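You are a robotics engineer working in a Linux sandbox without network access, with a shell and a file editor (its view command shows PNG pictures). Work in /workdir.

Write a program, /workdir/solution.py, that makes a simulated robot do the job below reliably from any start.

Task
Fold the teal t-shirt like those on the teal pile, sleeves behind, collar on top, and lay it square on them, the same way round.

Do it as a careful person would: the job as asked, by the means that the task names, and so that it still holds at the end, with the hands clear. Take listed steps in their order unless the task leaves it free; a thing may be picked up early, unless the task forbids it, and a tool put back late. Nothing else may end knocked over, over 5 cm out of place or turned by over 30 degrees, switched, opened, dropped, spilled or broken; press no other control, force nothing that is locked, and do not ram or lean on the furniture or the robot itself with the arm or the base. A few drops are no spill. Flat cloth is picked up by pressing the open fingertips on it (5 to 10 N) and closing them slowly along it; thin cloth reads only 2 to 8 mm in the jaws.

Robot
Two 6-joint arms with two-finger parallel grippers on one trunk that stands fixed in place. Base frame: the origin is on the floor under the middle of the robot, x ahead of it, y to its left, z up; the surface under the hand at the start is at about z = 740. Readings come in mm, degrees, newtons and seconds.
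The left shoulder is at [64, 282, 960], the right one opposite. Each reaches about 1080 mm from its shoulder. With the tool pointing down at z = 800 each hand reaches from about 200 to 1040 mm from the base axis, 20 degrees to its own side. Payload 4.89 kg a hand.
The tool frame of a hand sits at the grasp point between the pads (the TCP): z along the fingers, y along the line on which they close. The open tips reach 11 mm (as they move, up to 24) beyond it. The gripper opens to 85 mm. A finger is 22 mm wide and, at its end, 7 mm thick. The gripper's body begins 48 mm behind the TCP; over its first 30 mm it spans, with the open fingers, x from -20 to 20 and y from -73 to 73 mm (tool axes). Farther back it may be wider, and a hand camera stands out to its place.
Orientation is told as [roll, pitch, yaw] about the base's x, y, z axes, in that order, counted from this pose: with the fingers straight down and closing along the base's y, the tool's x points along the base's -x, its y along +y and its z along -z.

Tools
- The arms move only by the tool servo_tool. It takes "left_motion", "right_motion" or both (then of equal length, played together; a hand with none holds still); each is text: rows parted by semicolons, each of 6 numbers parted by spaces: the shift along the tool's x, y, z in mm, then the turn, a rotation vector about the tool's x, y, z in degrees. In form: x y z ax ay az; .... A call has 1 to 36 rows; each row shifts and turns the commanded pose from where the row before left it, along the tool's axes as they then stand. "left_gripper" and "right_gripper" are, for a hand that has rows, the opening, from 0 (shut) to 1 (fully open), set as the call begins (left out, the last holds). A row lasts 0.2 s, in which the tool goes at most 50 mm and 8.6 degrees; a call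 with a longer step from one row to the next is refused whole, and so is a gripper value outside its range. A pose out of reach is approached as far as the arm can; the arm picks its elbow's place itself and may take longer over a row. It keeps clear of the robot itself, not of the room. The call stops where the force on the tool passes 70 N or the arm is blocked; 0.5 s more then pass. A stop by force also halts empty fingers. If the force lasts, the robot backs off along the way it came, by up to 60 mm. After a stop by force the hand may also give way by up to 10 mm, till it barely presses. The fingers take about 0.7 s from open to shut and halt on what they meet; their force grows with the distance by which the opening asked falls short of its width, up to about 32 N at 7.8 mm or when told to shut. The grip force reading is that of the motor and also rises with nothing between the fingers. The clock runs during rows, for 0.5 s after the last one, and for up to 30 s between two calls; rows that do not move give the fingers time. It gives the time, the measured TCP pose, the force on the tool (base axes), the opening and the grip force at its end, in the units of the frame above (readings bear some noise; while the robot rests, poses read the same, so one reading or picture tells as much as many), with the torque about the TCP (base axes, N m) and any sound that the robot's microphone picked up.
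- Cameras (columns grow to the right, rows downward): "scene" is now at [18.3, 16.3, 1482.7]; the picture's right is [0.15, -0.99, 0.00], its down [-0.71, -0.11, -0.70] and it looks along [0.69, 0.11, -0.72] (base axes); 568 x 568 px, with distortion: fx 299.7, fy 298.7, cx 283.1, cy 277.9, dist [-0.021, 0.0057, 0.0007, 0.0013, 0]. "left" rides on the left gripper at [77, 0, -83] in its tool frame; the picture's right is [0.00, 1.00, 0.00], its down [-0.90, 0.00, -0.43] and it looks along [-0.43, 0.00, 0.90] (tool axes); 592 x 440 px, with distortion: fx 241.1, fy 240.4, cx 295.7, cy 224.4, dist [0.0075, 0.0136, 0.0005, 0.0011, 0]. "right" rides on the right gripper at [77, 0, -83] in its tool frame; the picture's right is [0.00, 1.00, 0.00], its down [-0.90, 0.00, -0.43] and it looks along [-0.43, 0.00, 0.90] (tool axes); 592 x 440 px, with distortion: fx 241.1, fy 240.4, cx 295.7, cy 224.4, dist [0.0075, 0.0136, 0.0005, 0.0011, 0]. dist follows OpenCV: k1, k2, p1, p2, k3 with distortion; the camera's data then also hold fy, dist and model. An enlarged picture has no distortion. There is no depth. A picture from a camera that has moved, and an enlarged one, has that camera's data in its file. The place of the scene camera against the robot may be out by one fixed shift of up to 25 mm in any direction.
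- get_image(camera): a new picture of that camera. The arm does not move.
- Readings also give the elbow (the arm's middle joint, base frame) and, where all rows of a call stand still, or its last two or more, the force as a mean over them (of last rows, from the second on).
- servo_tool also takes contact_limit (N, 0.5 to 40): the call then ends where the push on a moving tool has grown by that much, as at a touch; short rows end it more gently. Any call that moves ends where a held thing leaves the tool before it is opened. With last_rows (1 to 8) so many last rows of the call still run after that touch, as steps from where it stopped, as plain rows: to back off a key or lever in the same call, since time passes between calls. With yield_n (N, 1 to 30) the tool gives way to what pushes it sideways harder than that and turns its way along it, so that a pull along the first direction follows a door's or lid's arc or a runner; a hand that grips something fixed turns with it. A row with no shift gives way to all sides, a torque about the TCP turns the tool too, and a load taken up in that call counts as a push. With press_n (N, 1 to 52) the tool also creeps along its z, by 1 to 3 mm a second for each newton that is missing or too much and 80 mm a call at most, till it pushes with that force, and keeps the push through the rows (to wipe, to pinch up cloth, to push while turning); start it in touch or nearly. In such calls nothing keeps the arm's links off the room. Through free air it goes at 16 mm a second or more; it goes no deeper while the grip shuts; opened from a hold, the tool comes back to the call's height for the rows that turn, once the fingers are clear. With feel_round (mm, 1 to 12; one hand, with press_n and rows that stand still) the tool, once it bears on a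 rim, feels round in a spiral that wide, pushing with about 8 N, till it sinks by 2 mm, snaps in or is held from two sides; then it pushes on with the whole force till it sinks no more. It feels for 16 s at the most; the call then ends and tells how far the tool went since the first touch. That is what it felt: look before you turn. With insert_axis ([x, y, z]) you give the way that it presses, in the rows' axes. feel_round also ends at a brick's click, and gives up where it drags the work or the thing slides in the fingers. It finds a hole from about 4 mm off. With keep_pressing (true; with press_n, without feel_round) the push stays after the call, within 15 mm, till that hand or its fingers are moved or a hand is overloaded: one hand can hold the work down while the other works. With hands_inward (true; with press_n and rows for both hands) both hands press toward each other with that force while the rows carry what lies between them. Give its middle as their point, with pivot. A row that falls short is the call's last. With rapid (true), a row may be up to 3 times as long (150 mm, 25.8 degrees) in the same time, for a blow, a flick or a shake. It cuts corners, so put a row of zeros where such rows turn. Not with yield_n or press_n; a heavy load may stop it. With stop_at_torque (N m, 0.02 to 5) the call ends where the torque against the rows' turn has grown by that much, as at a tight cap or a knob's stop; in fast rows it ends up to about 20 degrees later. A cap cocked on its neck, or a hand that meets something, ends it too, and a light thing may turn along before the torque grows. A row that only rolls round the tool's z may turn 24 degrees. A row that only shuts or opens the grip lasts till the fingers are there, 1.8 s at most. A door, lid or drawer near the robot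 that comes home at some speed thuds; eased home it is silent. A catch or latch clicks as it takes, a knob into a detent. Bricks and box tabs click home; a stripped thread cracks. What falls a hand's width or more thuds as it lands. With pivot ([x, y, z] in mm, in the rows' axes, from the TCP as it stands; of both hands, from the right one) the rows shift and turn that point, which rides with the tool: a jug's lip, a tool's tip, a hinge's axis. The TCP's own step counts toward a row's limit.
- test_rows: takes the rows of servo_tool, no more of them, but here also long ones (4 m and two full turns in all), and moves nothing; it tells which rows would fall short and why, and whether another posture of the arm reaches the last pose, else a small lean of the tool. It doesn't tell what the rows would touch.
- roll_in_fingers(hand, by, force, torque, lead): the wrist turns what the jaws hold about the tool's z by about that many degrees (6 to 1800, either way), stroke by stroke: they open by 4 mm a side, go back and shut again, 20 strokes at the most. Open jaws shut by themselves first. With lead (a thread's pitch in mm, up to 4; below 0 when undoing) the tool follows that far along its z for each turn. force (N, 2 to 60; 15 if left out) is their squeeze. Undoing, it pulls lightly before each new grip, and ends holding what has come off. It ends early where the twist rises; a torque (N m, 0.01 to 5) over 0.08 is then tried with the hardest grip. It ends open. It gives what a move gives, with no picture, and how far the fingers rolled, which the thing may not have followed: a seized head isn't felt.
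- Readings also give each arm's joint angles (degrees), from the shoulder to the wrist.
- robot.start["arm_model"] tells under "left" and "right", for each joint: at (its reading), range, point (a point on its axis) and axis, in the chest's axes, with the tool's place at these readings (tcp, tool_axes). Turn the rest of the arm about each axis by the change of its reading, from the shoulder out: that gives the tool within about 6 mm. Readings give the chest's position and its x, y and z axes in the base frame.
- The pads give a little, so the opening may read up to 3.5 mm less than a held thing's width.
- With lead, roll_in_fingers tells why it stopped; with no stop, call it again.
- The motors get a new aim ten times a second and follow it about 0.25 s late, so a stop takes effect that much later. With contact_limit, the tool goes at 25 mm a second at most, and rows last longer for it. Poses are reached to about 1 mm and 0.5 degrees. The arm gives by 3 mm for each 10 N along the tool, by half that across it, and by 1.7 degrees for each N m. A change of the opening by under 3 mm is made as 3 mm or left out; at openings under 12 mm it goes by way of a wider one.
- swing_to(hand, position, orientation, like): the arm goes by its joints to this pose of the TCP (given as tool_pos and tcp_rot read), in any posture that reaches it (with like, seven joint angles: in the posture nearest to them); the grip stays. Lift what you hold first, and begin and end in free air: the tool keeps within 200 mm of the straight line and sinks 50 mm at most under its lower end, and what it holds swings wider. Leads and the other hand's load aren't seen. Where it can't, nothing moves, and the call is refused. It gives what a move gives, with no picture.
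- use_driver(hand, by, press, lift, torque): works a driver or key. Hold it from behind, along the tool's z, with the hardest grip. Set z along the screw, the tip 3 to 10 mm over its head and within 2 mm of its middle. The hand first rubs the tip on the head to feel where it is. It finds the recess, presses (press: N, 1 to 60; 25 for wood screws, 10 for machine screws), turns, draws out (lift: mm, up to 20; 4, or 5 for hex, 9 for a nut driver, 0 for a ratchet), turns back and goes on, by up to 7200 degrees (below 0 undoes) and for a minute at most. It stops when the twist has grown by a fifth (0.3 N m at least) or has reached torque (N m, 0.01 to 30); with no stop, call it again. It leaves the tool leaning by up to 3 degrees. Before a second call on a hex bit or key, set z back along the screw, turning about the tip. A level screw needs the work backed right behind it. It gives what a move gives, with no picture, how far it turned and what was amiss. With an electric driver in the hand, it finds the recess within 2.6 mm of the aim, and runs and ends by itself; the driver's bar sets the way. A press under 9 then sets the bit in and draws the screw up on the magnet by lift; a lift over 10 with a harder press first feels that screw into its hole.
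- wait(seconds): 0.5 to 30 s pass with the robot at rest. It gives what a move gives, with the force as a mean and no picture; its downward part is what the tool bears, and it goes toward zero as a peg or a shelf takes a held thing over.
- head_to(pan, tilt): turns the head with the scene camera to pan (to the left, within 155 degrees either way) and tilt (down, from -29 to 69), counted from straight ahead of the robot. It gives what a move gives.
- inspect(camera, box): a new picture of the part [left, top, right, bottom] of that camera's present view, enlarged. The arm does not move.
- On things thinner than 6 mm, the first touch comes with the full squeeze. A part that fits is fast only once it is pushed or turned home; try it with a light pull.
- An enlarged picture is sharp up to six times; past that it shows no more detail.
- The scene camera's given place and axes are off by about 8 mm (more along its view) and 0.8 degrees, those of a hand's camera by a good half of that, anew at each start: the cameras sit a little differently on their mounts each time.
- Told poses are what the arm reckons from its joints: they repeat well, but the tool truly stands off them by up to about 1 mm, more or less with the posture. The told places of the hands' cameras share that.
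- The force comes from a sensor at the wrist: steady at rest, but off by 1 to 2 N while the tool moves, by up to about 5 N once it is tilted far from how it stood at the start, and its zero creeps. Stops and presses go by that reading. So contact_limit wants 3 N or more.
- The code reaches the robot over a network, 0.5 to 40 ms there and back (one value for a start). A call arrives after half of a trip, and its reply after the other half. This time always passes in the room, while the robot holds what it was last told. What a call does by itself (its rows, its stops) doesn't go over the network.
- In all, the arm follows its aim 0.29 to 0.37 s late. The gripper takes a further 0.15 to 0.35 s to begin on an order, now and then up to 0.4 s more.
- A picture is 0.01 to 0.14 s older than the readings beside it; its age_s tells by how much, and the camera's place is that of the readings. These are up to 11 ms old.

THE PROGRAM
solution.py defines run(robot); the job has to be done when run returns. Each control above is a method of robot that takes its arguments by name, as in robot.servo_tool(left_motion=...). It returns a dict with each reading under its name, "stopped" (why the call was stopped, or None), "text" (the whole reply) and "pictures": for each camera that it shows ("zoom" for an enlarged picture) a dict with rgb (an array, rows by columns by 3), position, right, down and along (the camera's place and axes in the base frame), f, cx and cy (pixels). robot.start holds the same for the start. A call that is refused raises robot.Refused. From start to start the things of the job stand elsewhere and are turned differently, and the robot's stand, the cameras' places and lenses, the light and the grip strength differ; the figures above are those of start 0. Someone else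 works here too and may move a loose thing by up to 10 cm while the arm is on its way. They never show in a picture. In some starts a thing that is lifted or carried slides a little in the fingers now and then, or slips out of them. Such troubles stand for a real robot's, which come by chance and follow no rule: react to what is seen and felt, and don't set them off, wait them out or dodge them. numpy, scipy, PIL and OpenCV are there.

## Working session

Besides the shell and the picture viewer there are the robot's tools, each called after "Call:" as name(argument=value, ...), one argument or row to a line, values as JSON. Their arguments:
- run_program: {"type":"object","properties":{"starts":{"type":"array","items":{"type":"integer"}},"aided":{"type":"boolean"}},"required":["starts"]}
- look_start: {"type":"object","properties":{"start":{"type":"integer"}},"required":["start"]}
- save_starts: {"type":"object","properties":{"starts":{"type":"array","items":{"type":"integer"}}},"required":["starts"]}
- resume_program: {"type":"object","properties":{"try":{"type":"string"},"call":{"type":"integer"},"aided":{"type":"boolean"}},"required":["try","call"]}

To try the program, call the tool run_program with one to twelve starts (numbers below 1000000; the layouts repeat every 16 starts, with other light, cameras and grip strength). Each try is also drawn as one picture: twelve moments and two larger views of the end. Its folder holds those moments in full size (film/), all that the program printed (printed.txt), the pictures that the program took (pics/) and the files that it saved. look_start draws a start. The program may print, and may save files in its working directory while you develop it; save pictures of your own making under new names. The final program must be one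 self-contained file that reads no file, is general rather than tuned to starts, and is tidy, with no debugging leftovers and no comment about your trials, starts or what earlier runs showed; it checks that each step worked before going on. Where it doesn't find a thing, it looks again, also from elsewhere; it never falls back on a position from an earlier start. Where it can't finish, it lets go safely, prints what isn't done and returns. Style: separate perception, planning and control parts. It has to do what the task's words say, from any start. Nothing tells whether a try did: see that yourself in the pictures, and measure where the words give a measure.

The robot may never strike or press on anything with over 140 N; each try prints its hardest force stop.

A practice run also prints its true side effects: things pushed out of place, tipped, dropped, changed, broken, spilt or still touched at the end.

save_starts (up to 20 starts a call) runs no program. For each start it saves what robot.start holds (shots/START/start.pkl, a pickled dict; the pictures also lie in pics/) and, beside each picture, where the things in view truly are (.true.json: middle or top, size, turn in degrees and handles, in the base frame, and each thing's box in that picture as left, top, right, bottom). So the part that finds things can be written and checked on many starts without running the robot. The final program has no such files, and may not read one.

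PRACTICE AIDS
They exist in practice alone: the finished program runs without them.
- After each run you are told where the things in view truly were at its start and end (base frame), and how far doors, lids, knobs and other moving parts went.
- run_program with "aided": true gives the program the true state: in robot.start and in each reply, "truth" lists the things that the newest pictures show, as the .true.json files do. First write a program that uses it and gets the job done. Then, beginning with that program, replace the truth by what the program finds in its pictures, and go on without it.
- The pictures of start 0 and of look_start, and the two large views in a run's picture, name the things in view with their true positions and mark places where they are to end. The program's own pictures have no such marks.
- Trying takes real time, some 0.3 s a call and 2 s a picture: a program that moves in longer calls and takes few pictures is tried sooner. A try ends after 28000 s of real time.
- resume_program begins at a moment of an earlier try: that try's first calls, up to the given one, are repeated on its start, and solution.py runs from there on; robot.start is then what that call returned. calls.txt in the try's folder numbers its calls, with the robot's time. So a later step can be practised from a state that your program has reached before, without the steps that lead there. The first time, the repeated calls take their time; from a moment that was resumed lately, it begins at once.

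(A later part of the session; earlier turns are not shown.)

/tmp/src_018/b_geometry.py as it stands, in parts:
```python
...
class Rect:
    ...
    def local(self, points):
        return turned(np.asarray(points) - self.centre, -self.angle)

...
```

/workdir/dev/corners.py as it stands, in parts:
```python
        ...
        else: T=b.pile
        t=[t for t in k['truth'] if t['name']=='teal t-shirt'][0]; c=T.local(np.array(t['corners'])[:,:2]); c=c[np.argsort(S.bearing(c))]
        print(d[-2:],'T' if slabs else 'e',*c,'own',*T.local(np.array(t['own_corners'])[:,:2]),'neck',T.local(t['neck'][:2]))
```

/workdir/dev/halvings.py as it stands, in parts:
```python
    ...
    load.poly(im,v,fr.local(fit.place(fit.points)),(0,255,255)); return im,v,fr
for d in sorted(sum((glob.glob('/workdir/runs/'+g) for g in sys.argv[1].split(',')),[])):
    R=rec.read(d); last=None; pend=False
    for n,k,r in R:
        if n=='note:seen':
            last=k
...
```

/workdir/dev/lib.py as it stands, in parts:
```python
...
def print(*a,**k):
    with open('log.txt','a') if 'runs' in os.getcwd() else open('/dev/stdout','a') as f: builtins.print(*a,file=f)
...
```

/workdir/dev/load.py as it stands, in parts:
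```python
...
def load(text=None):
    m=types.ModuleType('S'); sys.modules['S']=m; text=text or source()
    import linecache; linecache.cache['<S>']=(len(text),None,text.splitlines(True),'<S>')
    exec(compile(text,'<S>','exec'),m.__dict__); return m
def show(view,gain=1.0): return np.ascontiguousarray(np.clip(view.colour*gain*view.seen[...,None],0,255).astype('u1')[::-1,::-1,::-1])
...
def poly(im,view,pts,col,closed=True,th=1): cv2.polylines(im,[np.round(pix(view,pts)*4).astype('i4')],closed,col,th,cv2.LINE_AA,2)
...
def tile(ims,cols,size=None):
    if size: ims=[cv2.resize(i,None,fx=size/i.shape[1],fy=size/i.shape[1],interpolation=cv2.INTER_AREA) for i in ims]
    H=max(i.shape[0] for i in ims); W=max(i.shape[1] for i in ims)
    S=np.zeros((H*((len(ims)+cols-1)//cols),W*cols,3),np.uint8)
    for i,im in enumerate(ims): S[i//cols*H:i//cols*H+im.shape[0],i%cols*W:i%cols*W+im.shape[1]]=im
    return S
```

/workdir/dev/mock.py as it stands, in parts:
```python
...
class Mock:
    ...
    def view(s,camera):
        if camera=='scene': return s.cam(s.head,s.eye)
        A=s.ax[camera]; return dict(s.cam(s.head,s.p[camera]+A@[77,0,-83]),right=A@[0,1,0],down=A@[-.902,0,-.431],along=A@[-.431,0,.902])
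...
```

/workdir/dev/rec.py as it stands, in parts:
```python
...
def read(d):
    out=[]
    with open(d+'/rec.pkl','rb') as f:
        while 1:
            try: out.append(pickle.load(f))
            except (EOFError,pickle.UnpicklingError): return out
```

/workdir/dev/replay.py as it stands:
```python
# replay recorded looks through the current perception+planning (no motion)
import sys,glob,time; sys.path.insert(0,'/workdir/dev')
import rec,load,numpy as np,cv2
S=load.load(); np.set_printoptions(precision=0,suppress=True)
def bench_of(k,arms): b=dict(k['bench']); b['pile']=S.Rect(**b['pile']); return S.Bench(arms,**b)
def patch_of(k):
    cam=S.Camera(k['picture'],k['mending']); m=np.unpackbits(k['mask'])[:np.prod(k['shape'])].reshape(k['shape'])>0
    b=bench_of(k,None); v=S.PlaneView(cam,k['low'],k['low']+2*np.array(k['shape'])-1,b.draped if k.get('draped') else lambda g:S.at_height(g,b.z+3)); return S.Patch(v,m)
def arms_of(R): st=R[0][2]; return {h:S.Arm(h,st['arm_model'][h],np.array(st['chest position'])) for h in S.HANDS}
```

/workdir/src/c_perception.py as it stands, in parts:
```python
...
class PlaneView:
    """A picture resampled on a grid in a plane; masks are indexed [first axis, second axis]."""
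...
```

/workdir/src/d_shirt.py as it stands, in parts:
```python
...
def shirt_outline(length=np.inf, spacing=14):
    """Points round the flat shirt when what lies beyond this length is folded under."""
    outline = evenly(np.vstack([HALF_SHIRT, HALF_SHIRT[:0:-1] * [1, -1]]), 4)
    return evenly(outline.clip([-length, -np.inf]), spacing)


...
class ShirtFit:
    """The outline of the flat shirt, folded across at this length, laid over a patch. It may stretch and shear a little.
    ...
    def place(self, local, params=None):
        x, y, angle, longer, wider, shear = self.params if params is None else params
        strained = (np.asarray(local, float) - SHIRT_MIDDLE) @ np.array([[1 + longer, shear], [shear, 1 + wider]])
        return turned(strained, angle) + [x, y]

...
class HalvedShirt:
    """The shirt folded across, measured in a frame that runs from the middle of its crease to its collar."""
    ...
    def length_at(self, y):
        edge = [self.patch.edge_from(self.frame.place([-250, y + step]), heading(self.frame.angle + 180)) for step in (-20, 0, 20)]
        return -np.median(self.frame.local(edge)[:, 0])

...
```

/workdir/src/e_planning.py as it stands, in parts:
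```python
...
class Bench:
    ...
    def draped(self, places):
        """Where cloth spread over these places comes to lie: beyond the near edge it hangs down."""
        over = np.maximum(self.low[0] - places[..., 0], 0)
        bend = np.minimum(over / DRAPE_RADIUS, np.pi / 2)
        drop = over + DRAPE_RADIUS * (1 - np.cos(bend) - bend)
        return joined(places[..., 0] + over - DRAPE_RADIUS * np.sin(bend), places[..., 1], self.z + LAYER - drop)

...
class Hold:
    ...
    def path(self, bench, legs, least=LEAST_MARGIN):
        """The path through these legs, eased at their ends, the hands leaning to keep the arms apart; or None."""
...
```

View /tmp/o.png

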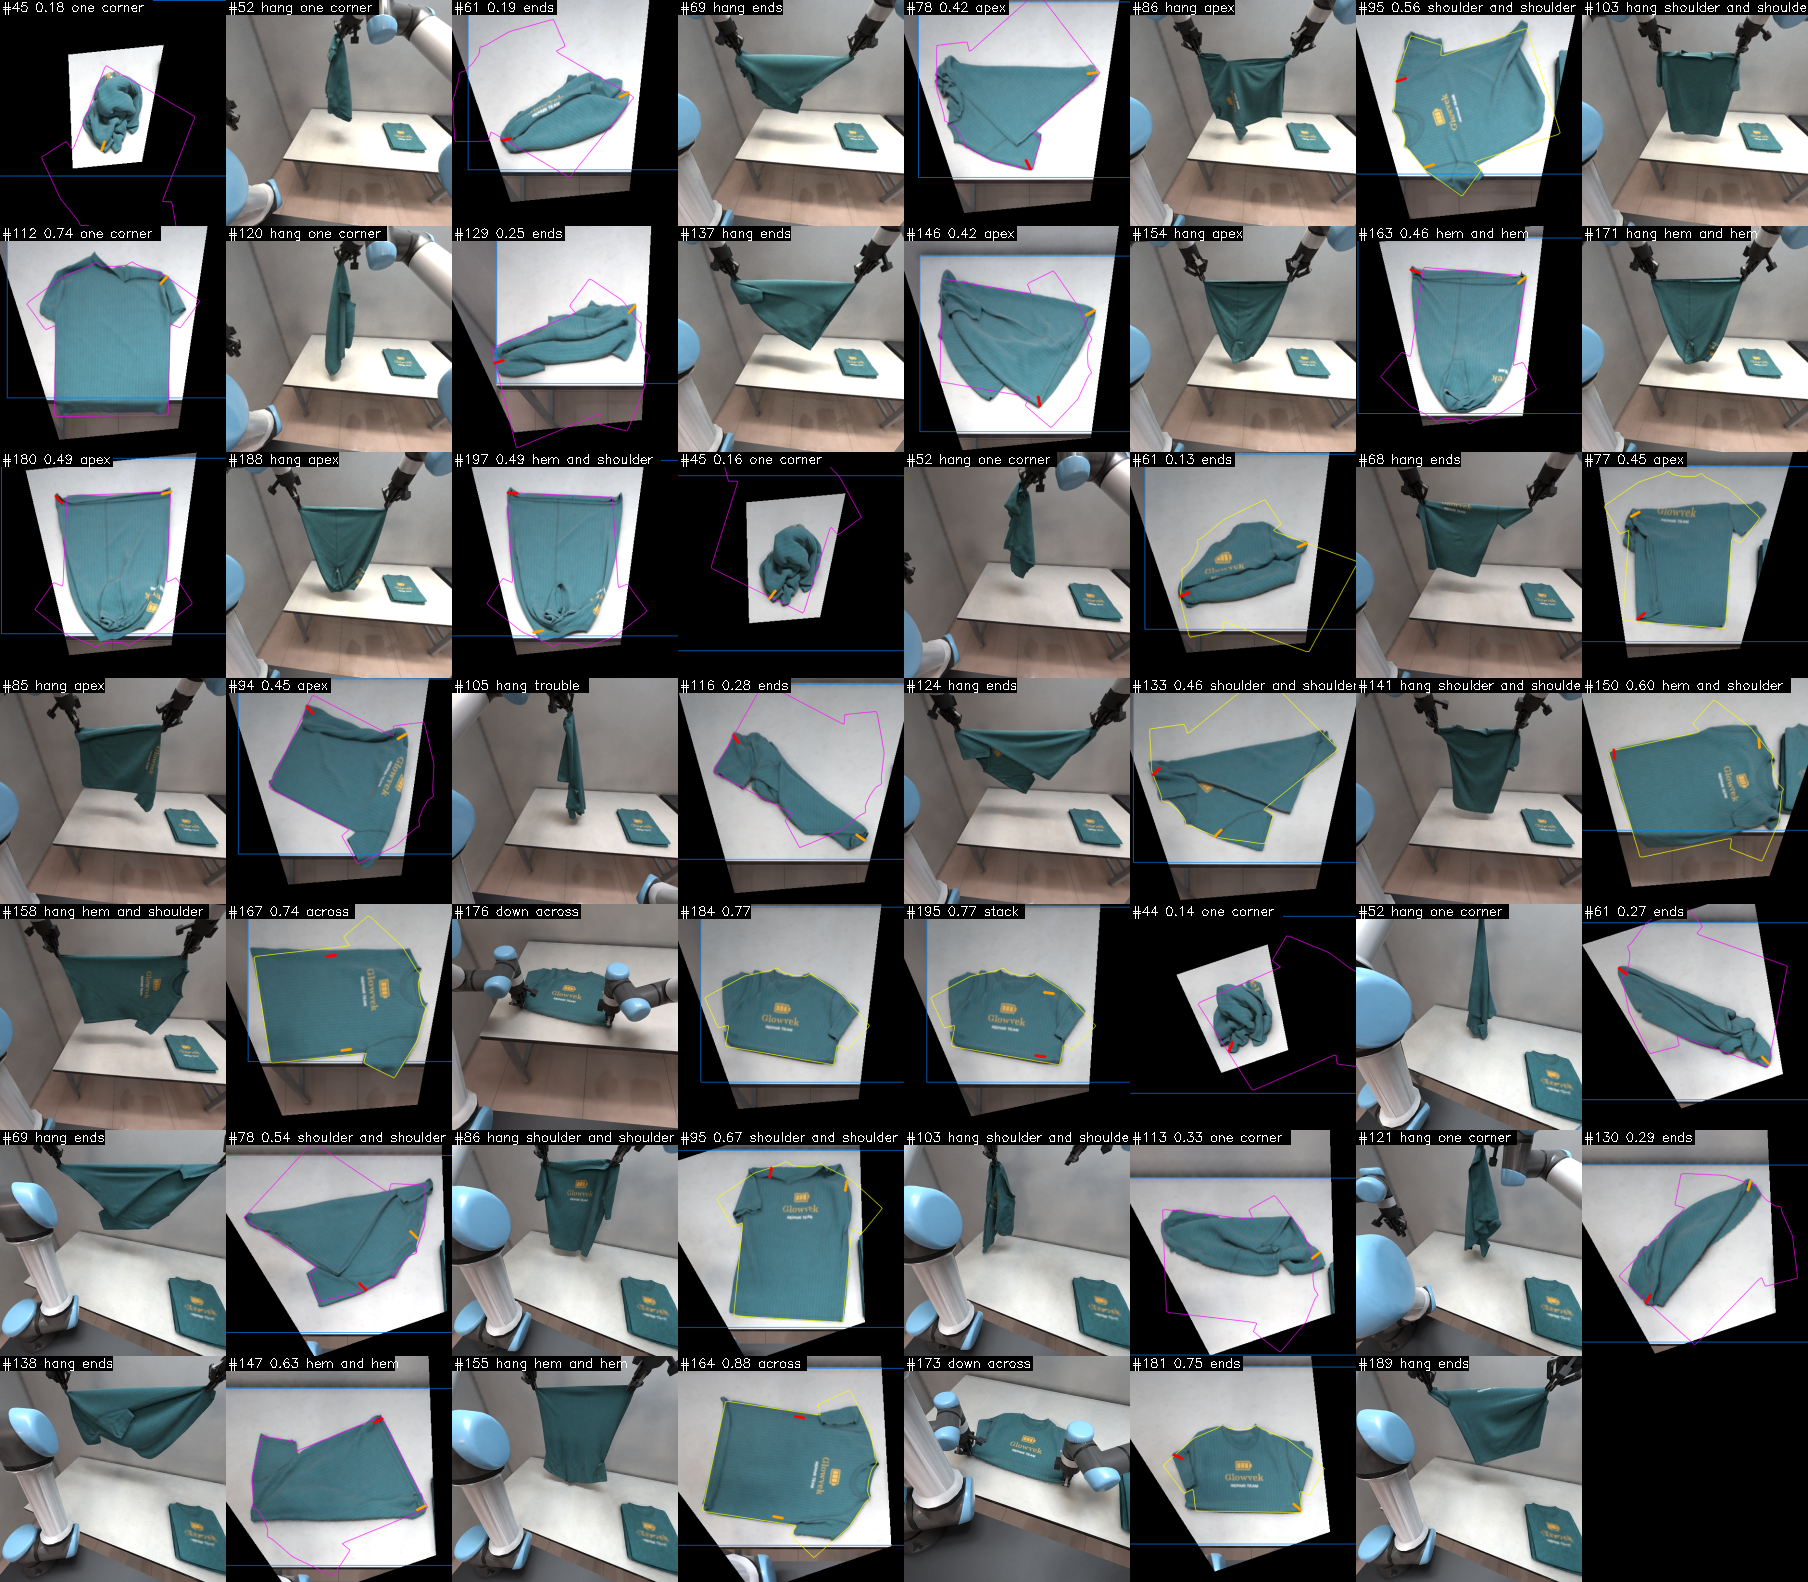

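```bash
cd /workdir; export OMP_NUM_THREADS=1; cat > /tmp/hv.py <<'E'
import sys; sys.path.insert(0,'/workdir/dev')
from replay import *
ims=[]
for s in sys.argv[1:]:
    R=rec.read('/workdir/runs/'+s); arms=arms_of(R)
    for name,k,r in R:
        if name!='note:seen' or not k['halved']: continue
        b=bench_of(k,arms); p=patch_of(k); f=S.ShirtFit(p,b.pile.length+8); h=S.HalvedShirt(f)
        t=[t for t in k['truth'] if t['name']=='teal t-shirt'][0]
        print(s[-2:],k['n'],'fit',f.params[:3],'frame',h.frame.centre,'%.1f'%h.frame.angle,'len',np.array([h.length_at(y) for y in (138,0,-138)]),'logo',h.frame.local(p.logo),'neck',h.frame.local(t['neck'][:2]),'true',np.array(t['neck'][:2]),np.array(t['centre'][:2]))
        v=S.PlaneView(p.view.camera,(-440,-400),(80,400),lambda g:b.draped(h.frame.place(g))); im=load.show(v,1.3)
        load.poly(im,v,h.frame.local(p.outline),(0,0,255)); load.poly(im,v,[[0,0],[-366,0]],(0,255,255)); load.poly(im,v,[[-366,138],[-366,-138],[0,-138],[0,138]],(0,255,255)); load.poly(im,v,S.shirt_outline(366,4),(255,0,255))
        cv2.putText(im,'%s#%d'%(s[-2:],k['n']),(3,16),0,.6,(0,0,255),2); ims.append(im)
cv2.imwrite('/tmp/o.png',load.tile(ims,4,450))
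E
cp /tmp/hv.py dev/halved.py; python3 dev/halved.py 019_start60 019_start61 019_start74 019_start62 019_start73 019_start63 019_start64
```

```text
60 129 fit [433. 193. 339.] frame [737.  73.] -21.2 len [367. 366. 360.] logo [-160.   -0.] neck [-29.  -6.] true [708.  78.] [547. 145.]
60 140 fit [433. 192. 339.] frame [731.  64.] -23.1 len [371. 364. 355.] logo [-158.    5.] neck [-27.   3.] true [708.  78.] [547. 145.]
61 184 fit [588. 143. 350.] frame [907.  96.] -8.9 len [357. 359. 363.] logo [-163.   17.] neck [-24.   2.] true [884. 102.] [711. 126.]
61 195 fit [588. 143. 350.] frame [906. 101.] -7.9 len [353. 357. 363.] logo [-161.   15.] neck [-22.  -2.] true [884. 102.] [711. 126.]
74 118 fit [562. 237. 249.] frame [441. -68.] -111.6 len [370. 366. 365.] logo [-177.   -0.] neck [-19.   1.] true [449. -50.] [515. 118.]
74 129 fit [557. 236. 250.] frame [430. -61.] -113.8 len [374. 365. 358.] logo [-175.    6.] neck [-18.  13.] true [449. -50.] [515. 118.]
62 181 fit [414. 212.   3.] frame [739. 248.] 3.1 len [351. 365. 374.] logo [-171.   -8.] neck [-24.   6.] true [714. 253.] [537. 228.]
73 118 fit [435. 243.  10.] frame [759. 300.] 9.5 len [373. 369. 367.] logo [-165.    3.] neck [-17.  -2.] true [743. 295.] [555. 265.]
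63 111 fit [496. 172.  20.] frame [811. 282.] 19.1 len [376. 375. 371.] logo [-164.   -1.] neck [-20.  -4.] true [794. 272.] [615. 216.]
63 122 fit [497. 174.  20.] frame [811. 282.] 19.1 len [376. 375. 371.] logo [-165.   -1.] neck [-20.  -4.] true [794. 272.] [615. 216.]
64 112 fit [435. 168.  -0.] frame [764. 163.] -0.9 len [368. 368. 367.] logo [-165.    4.] neck [-18.  -3.] true [746. 161.] [559. 168.]
64 123 fit [435. 170.  -1.] frame [764. 161.] -1.3 len [369. 368. 366.] logo [-166.    6.] neck [-18.  -1.] true [746. 161.] [559. 168.]
```

View /tmp/o.png

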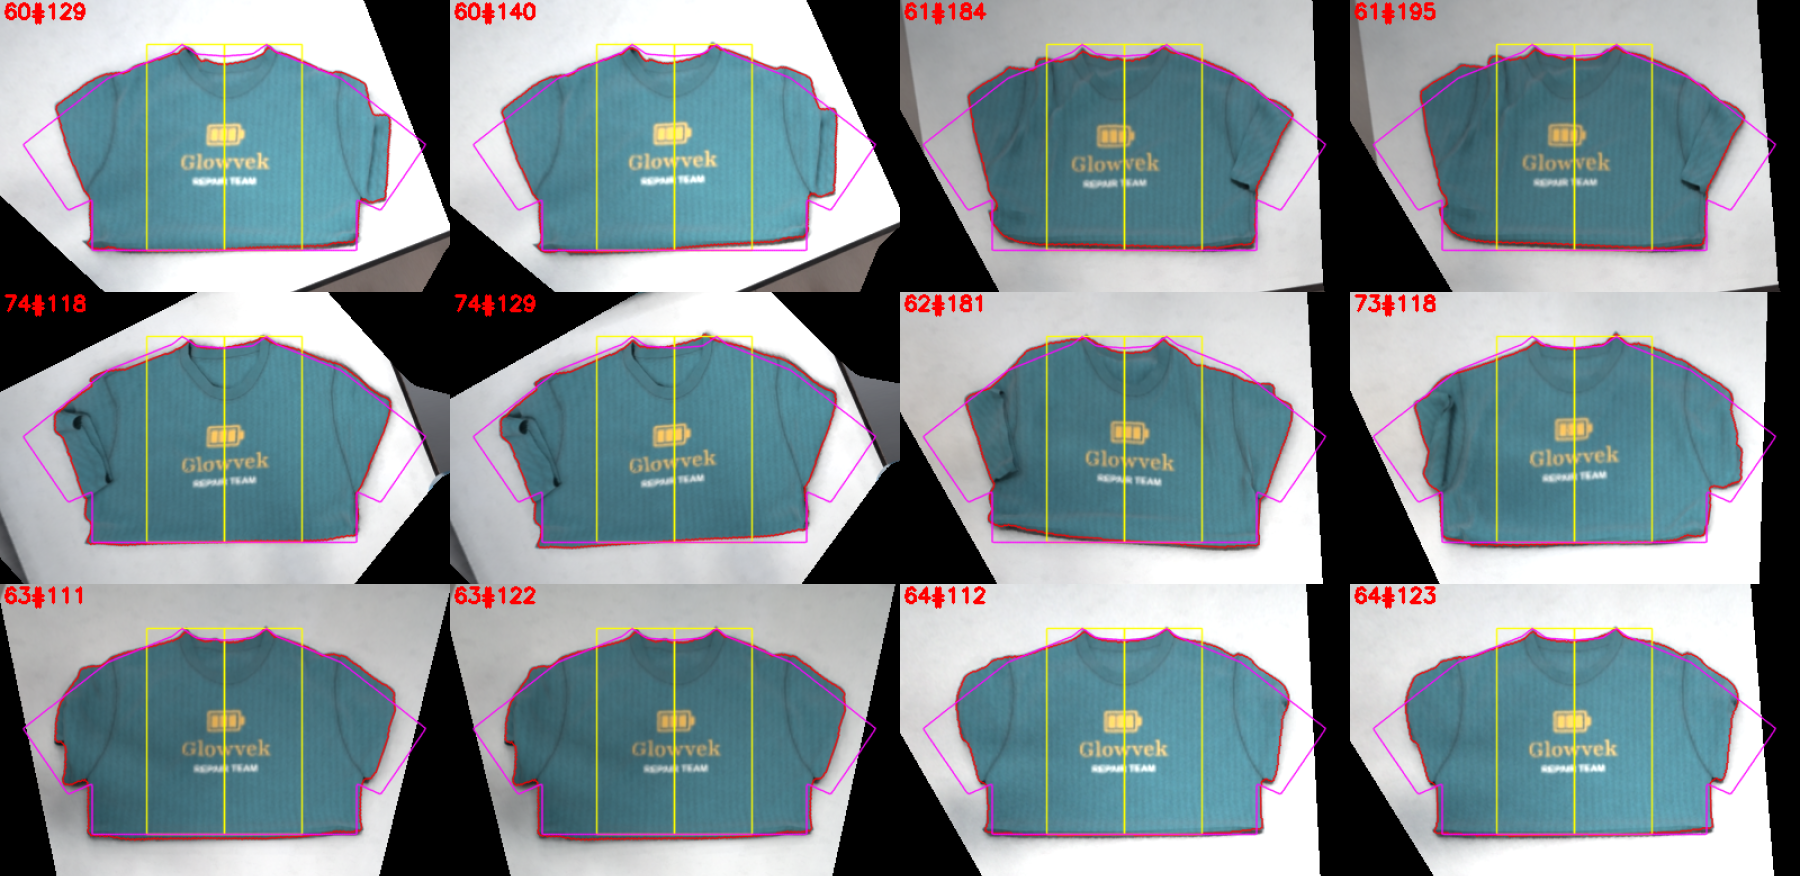

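```bash
cd /workdir; for s in 60 70 63; do echo == $s; awk '/^FINAL/{f=1} f' runs/019_start$s/log.txt | grep -E 'servo|MOVE|TROUBLE' | cut -c1-150 | sed 's/|L\[380,560[^|]*//; s/|L\[500,350[^|]*//; s/|R\[500,-350[^|]*//' | grep -E 'MOVE|TROUBLE|\|' | head -$([ $s = 60 ] && echo 32 || echo 12); done; grep PILE runs/019_start60/log.txt | tail -2
```

```text
== 60
MOVE one corner
#169 servo 3/3304 t=258.4  |L[380,559,1150][0,0,0] F[0.0,-0.5,-0.1] w30.0 g0 |R[725,-597,907][0,0,-106] F[-0.3,0.0,0.3] w40.1 g0
#170 servo 13/3317 t=259.9  |R[726,-597,808][0,0,-106] F[-0.4,-0.3,1.3] w40.5 g0
#171 servo 28/3345 t=261.4 press_n |R[726,-597,806][0,0,-106] F[-1.4,0.0,4.6] w40.5 g1
#172 servo 64/3409 t=264.3  |R[726,-597,806][0,0,-106] F[-1.6,0.2,7.6] w0.0 g28
TROUBLE the fingers caught no cloth
#173 servo 38/3447 t=266.2  |L[379,559,1150][0,0,0] F[-0.0,-0.3,0.3] w30.0 g0 |R[727,-597,806][0,0,-106] F[0.2,-0.3,2.7] w29.6 g0
#174 servo 18/3464 t=269.2  |R[499,-350,1176][0,0,0] F[-0.5,-0.5,0.5] w30.0 g0
MOVE one corner
#182 servo 3/3479 t=278.0  |R[710,-592,908][-1,0,-106] F[0.7,0.0,1.1] w40.1 g0
#183 servo 14/3493 t=279.5  |R[712,-593,808][0,0,-106] F[-1.6,-0.8,4.1] w40.1 g1
#184 servo 24/3516 t=280.9 press_n |R[711,-593,807][0,0,-106] F[-1.9,-0.6,6.2] w40.5 g2
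#185 servo 126/3643 t=286.6  |R[711,-592,807][0,0,-106] F[-2.2,0.1,6.1] w0.0 g1
TROUBLE the fingers caught no cloth
#186 servo 60/3703 t=288.8  |R[711,-592,807][0,0,-106] F[0.2,-0.2,1.5] w29.6 g0
#187 servo 20/3723 t=290.9  |L[500,349,1179][0,0,0] F[-0.1,-0.7,0.0] w30.0 g0 |R[499,-349,1176][-1,0,0] F[0.0,-1.1,0.0] w30.0 g0
MOVE one corner
#195 servo 4/3742 t=300.6  |L[380,561,1151][0,0,0] F[0.2,-0.6,-0.1] w30.0 g0 |R[695,-503,922][0,0,-106] F[-0.7,0.5,-0.2] w40.1 g0
#196 servo 3/3744 t=302.3  |R[695,-504,822][0,0,-106] F[0.0,-0.1,0.3] w40.1 g0
#197 servo 20/3764 t=303.8 press_n |R[695,-504,813][0,0,-106] F[-0.5,0.1,0.9] w40.1 g0
#198 servo 54/3819 t=306.2  |R[695,-504,812][0,0,-106] F[-0.9,0.3,1.3] w1.5 g36
#199 servo 47/3865 t=308.3  |R[695,-445,1006][0,0,-14] F[-0.9,-0.1,-0.7] w0.0 g29 STOP stopped in row 8 (right hand): the held thing left the tool; th
TROUBLE stopped in row 8 (right hand): the held thing left the tool; the commanded pose is now the measured one
#200 servo 2/3868 t=309.6  |L[380,561,1151][0,0,0] F[-0.2,-0.5,0.1] w30.0 g0 |R[695,-445,1006][0,0,-14] F[-0.9,1.0,0.3] w30.0 g0
MOVE one corner
#209 servo 2/3888 t=320.6  |R[615,-394,922][0,0,74] F[-0.5,-0.1,0.6] w40.1 g0
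#210 servo 13/3901 t=322.3  |R[615,-396,822][0,0,74] F[-0.2,-0.3,1.2] w40.1 g0
#211 servo 23/3924 t=323.8 press_n |R[615,-396,818][0,0,74] F[-0.5,-0.1,1.7] w40.1 g0
#212 servo 103/4028 t=330.4  |R[615,-396,817][0,0,74] F[-0.6,0.2,2.1] w2.9 g9
#213 servo 74/4102 t=334.6  |R[661,154,1533][0,-77,34] F[3.2,-0.9,-1.0] w2.9 g9
#214 servo 10/4112 t=335.6  |R[662,154,1533][0,-77,34] F[3.6,-1.1,-0.9] w2.9 g9
#216 servo 71/4185 t=340.8  |R[830,-88,775][0,0,14] F[-1.2,0.1,1.7] w2.9 g9
== 70
MOVE one corner
#187 servo 3/3791 t=311.9  |L[378,559,1150][0,0,0] F[-0.3,0.2,0.3] w30.2 g0 |R[821,-308,906][0,0,-70] F[-0.1,-1.0,0.6] w40.3 g0
#188 servo 14/3805 t=313.3  |R[823,-308,807][0,0,-70] F[0.0,-1.1,1.4] w40.3 g0
#189 servo 31/3836 t=314.7 press_n |R[823,-308,804][0,0,-70] F[-0.7,-0.9,5.0] w40.7 g2
#190 servo 34/3869 t=316.1  |R[823,-308,805][0,0,-70] F[-3.0,-1.5,10.5] w0.0 g15
TROUBLE the fingers caught no cloth
#191 servo 30/3900 t=318.0  |R[823,-308,806][0,0,-70] F[0.1,-0.2,2.1] w29.5 g0
#192 servo 13/3913 t=320.6  |L[500,351,1180][0,0,0] F[-0.8,-0.5,0.8] w30.2 g0 |R[499,-350,1173][0,0,0] F[0.1,-0.8,0.3] w29.9 g0
MOVE one corner
#200 servo 2/3926 t=328.7  |L[380,561,1149][0,0,0] F[0.0,-0.1,-0.3] w30.2 g0 |R[808,-312,908][0,0,-70] F[0.1,-1.1,0.0] w40.0 g0
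#201 servo 7/3933 t=330.3  |R[808,-314,807][0,0,-70] F[0.0,-0.2,1.0] w40.0 g0
#202 servo 21/3954 t=331.7 press_n |R[808,-314,804][0,0,-70] F[-0.7,-0.7,4.9] w40.3 g1
== 63
MOVE one corner
#151 servo 3/2718 t=232.4  |L[379,560,1150][0,0,0] F[-1.5,0.0,0.4] w29.9 g0 |R[727,-205,908][0,0,-70] F[0.6,-0.4,1.1] w40.3 g0
#152 servo 20/2738 t=234.1  |R[729,-204,806][0,0,-70] F[0.1,-0.8,0.3] w40.3 g0
#153 servo 52/2790 t=235.5 press_n |R[729,-204,803][0,0,-71] F[-0.3,-0.7,6.9] w40.7 g2
#154 servo 130/2921 t=237.9  |R[731,-204,806][1,0,-71] F[0.4,-0.0,9.7] w2.9 g44
#155 servo 141/3062 t=241.8  |R[666,187,1527][2,-84,34] F[0.3,-5.0,-0.7] w2.5 g45
#156 servo 22/3083 t=242.8  |R[666,186,1527][3,-84,33] F[0.1,-5.1,-0.7] w2.5 g45
#158 servo 163/3248 t=248.4  |R[894,-87,776][0,-4,14] F[-1.3,0.5,4.8] w2.5 g45
#159 servo 42/3290 t=250.7  |R[894,-88,776][0,-4,13] F[-0.2,0.3,0.8] w30.2 g0
#160 servo 14/3304 t=252.7  |L[500,348,1180][0,0,0] F[-0.2,-0.4,-0.3] w29.5 g0 |R[500,-348,1179][0,0,0] F[0.0,-1.1,-0.4] w30.2 g0
MOVE ends
#168 servo 3/3320 t=260.1  |L[446,428,866][0,0,41] F[-1.6,-0.6,0.0] w39.6 g0 |R[901,-81,867][0,-12,62] F[-0.7,-0.5,0.2] w40.3 g0
PILE [ 592. -474.] [-15.9 359.5 274.8 779.2 740.5]
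PILE [ 591. -474.] [-15.9 359.6 274.8 779.2 740.5]
```

```bash
cd /workdir; export OMP_NUM_THREADS=1; python3 dev/view.py 019_start60,019_start63,019_start64,019_start70,019_start74 seen,snap -8: 226
```

```text
40
```

View /tmp/o.png

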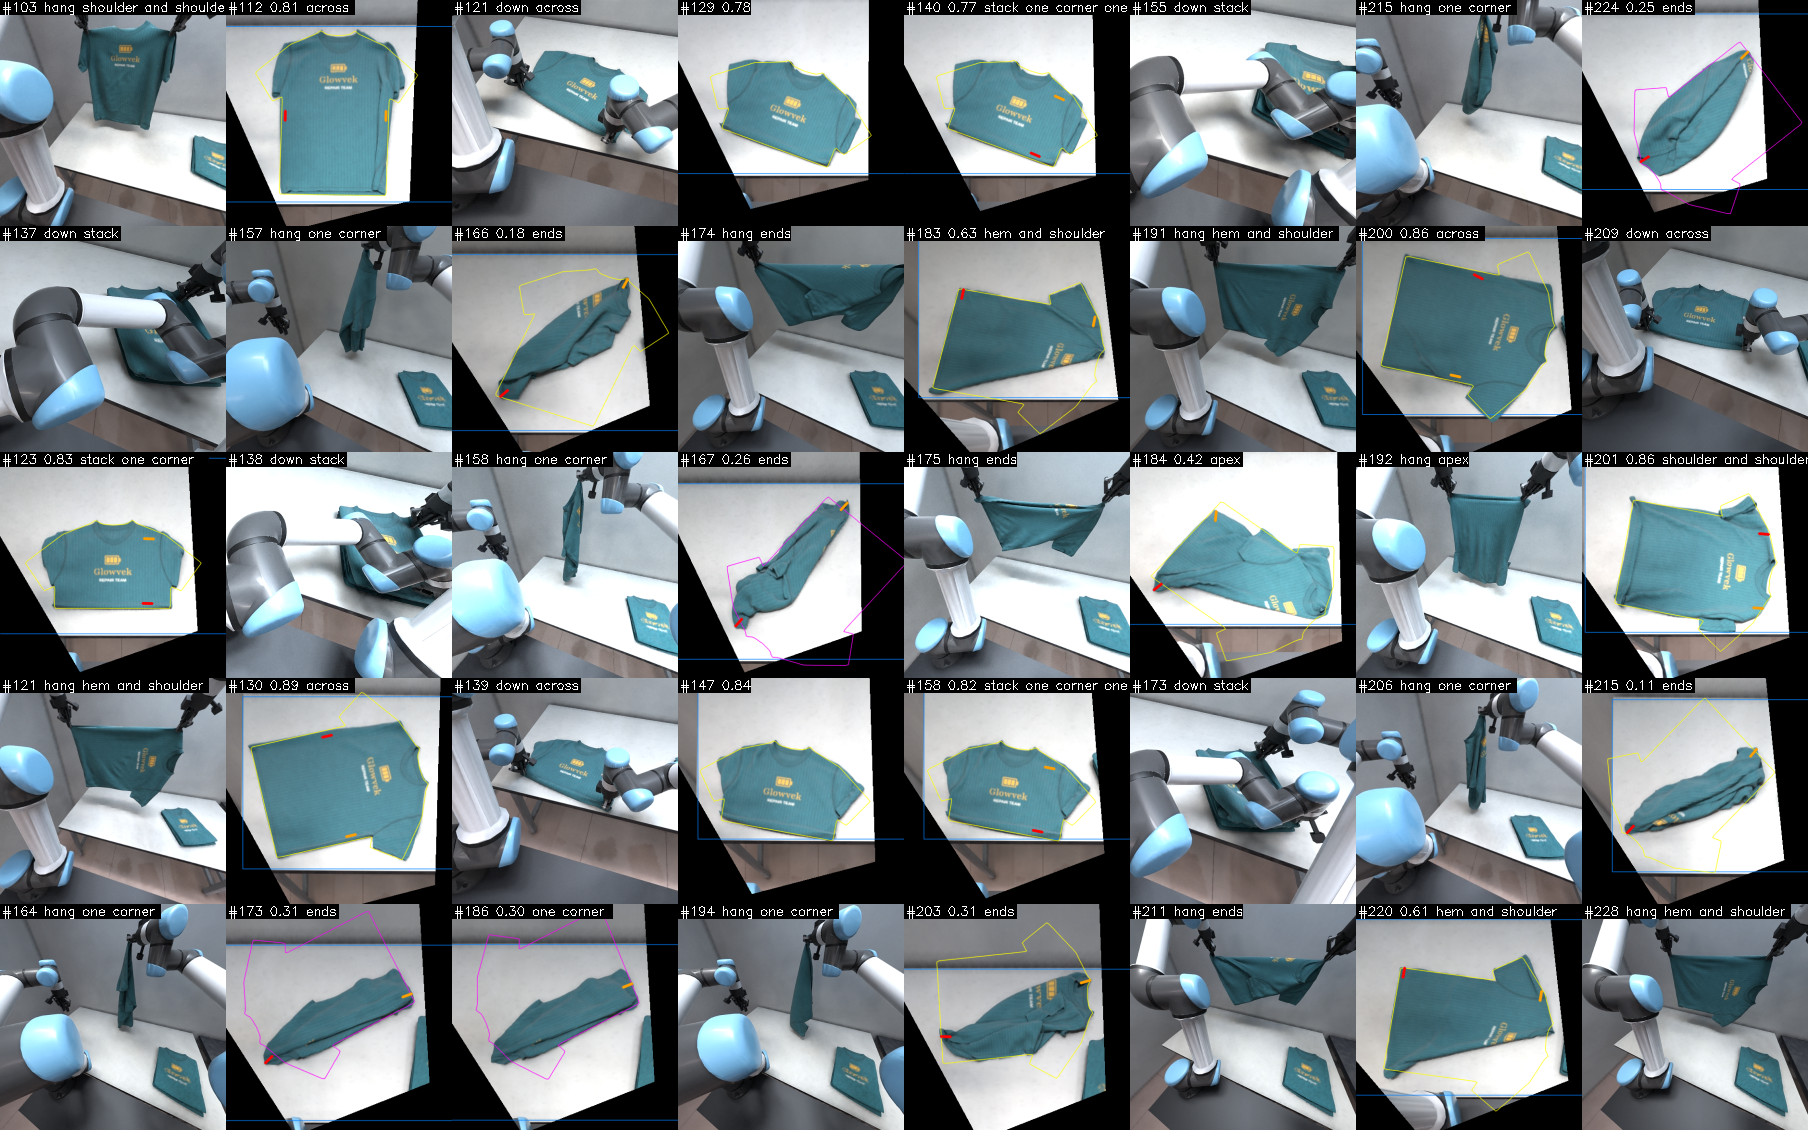

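```bash
cd /workdir; export OMP_NUM_THREADS=1; python3 dev/view.py 019_start68,019_start73 snap -5: 360
```

```text
10
```

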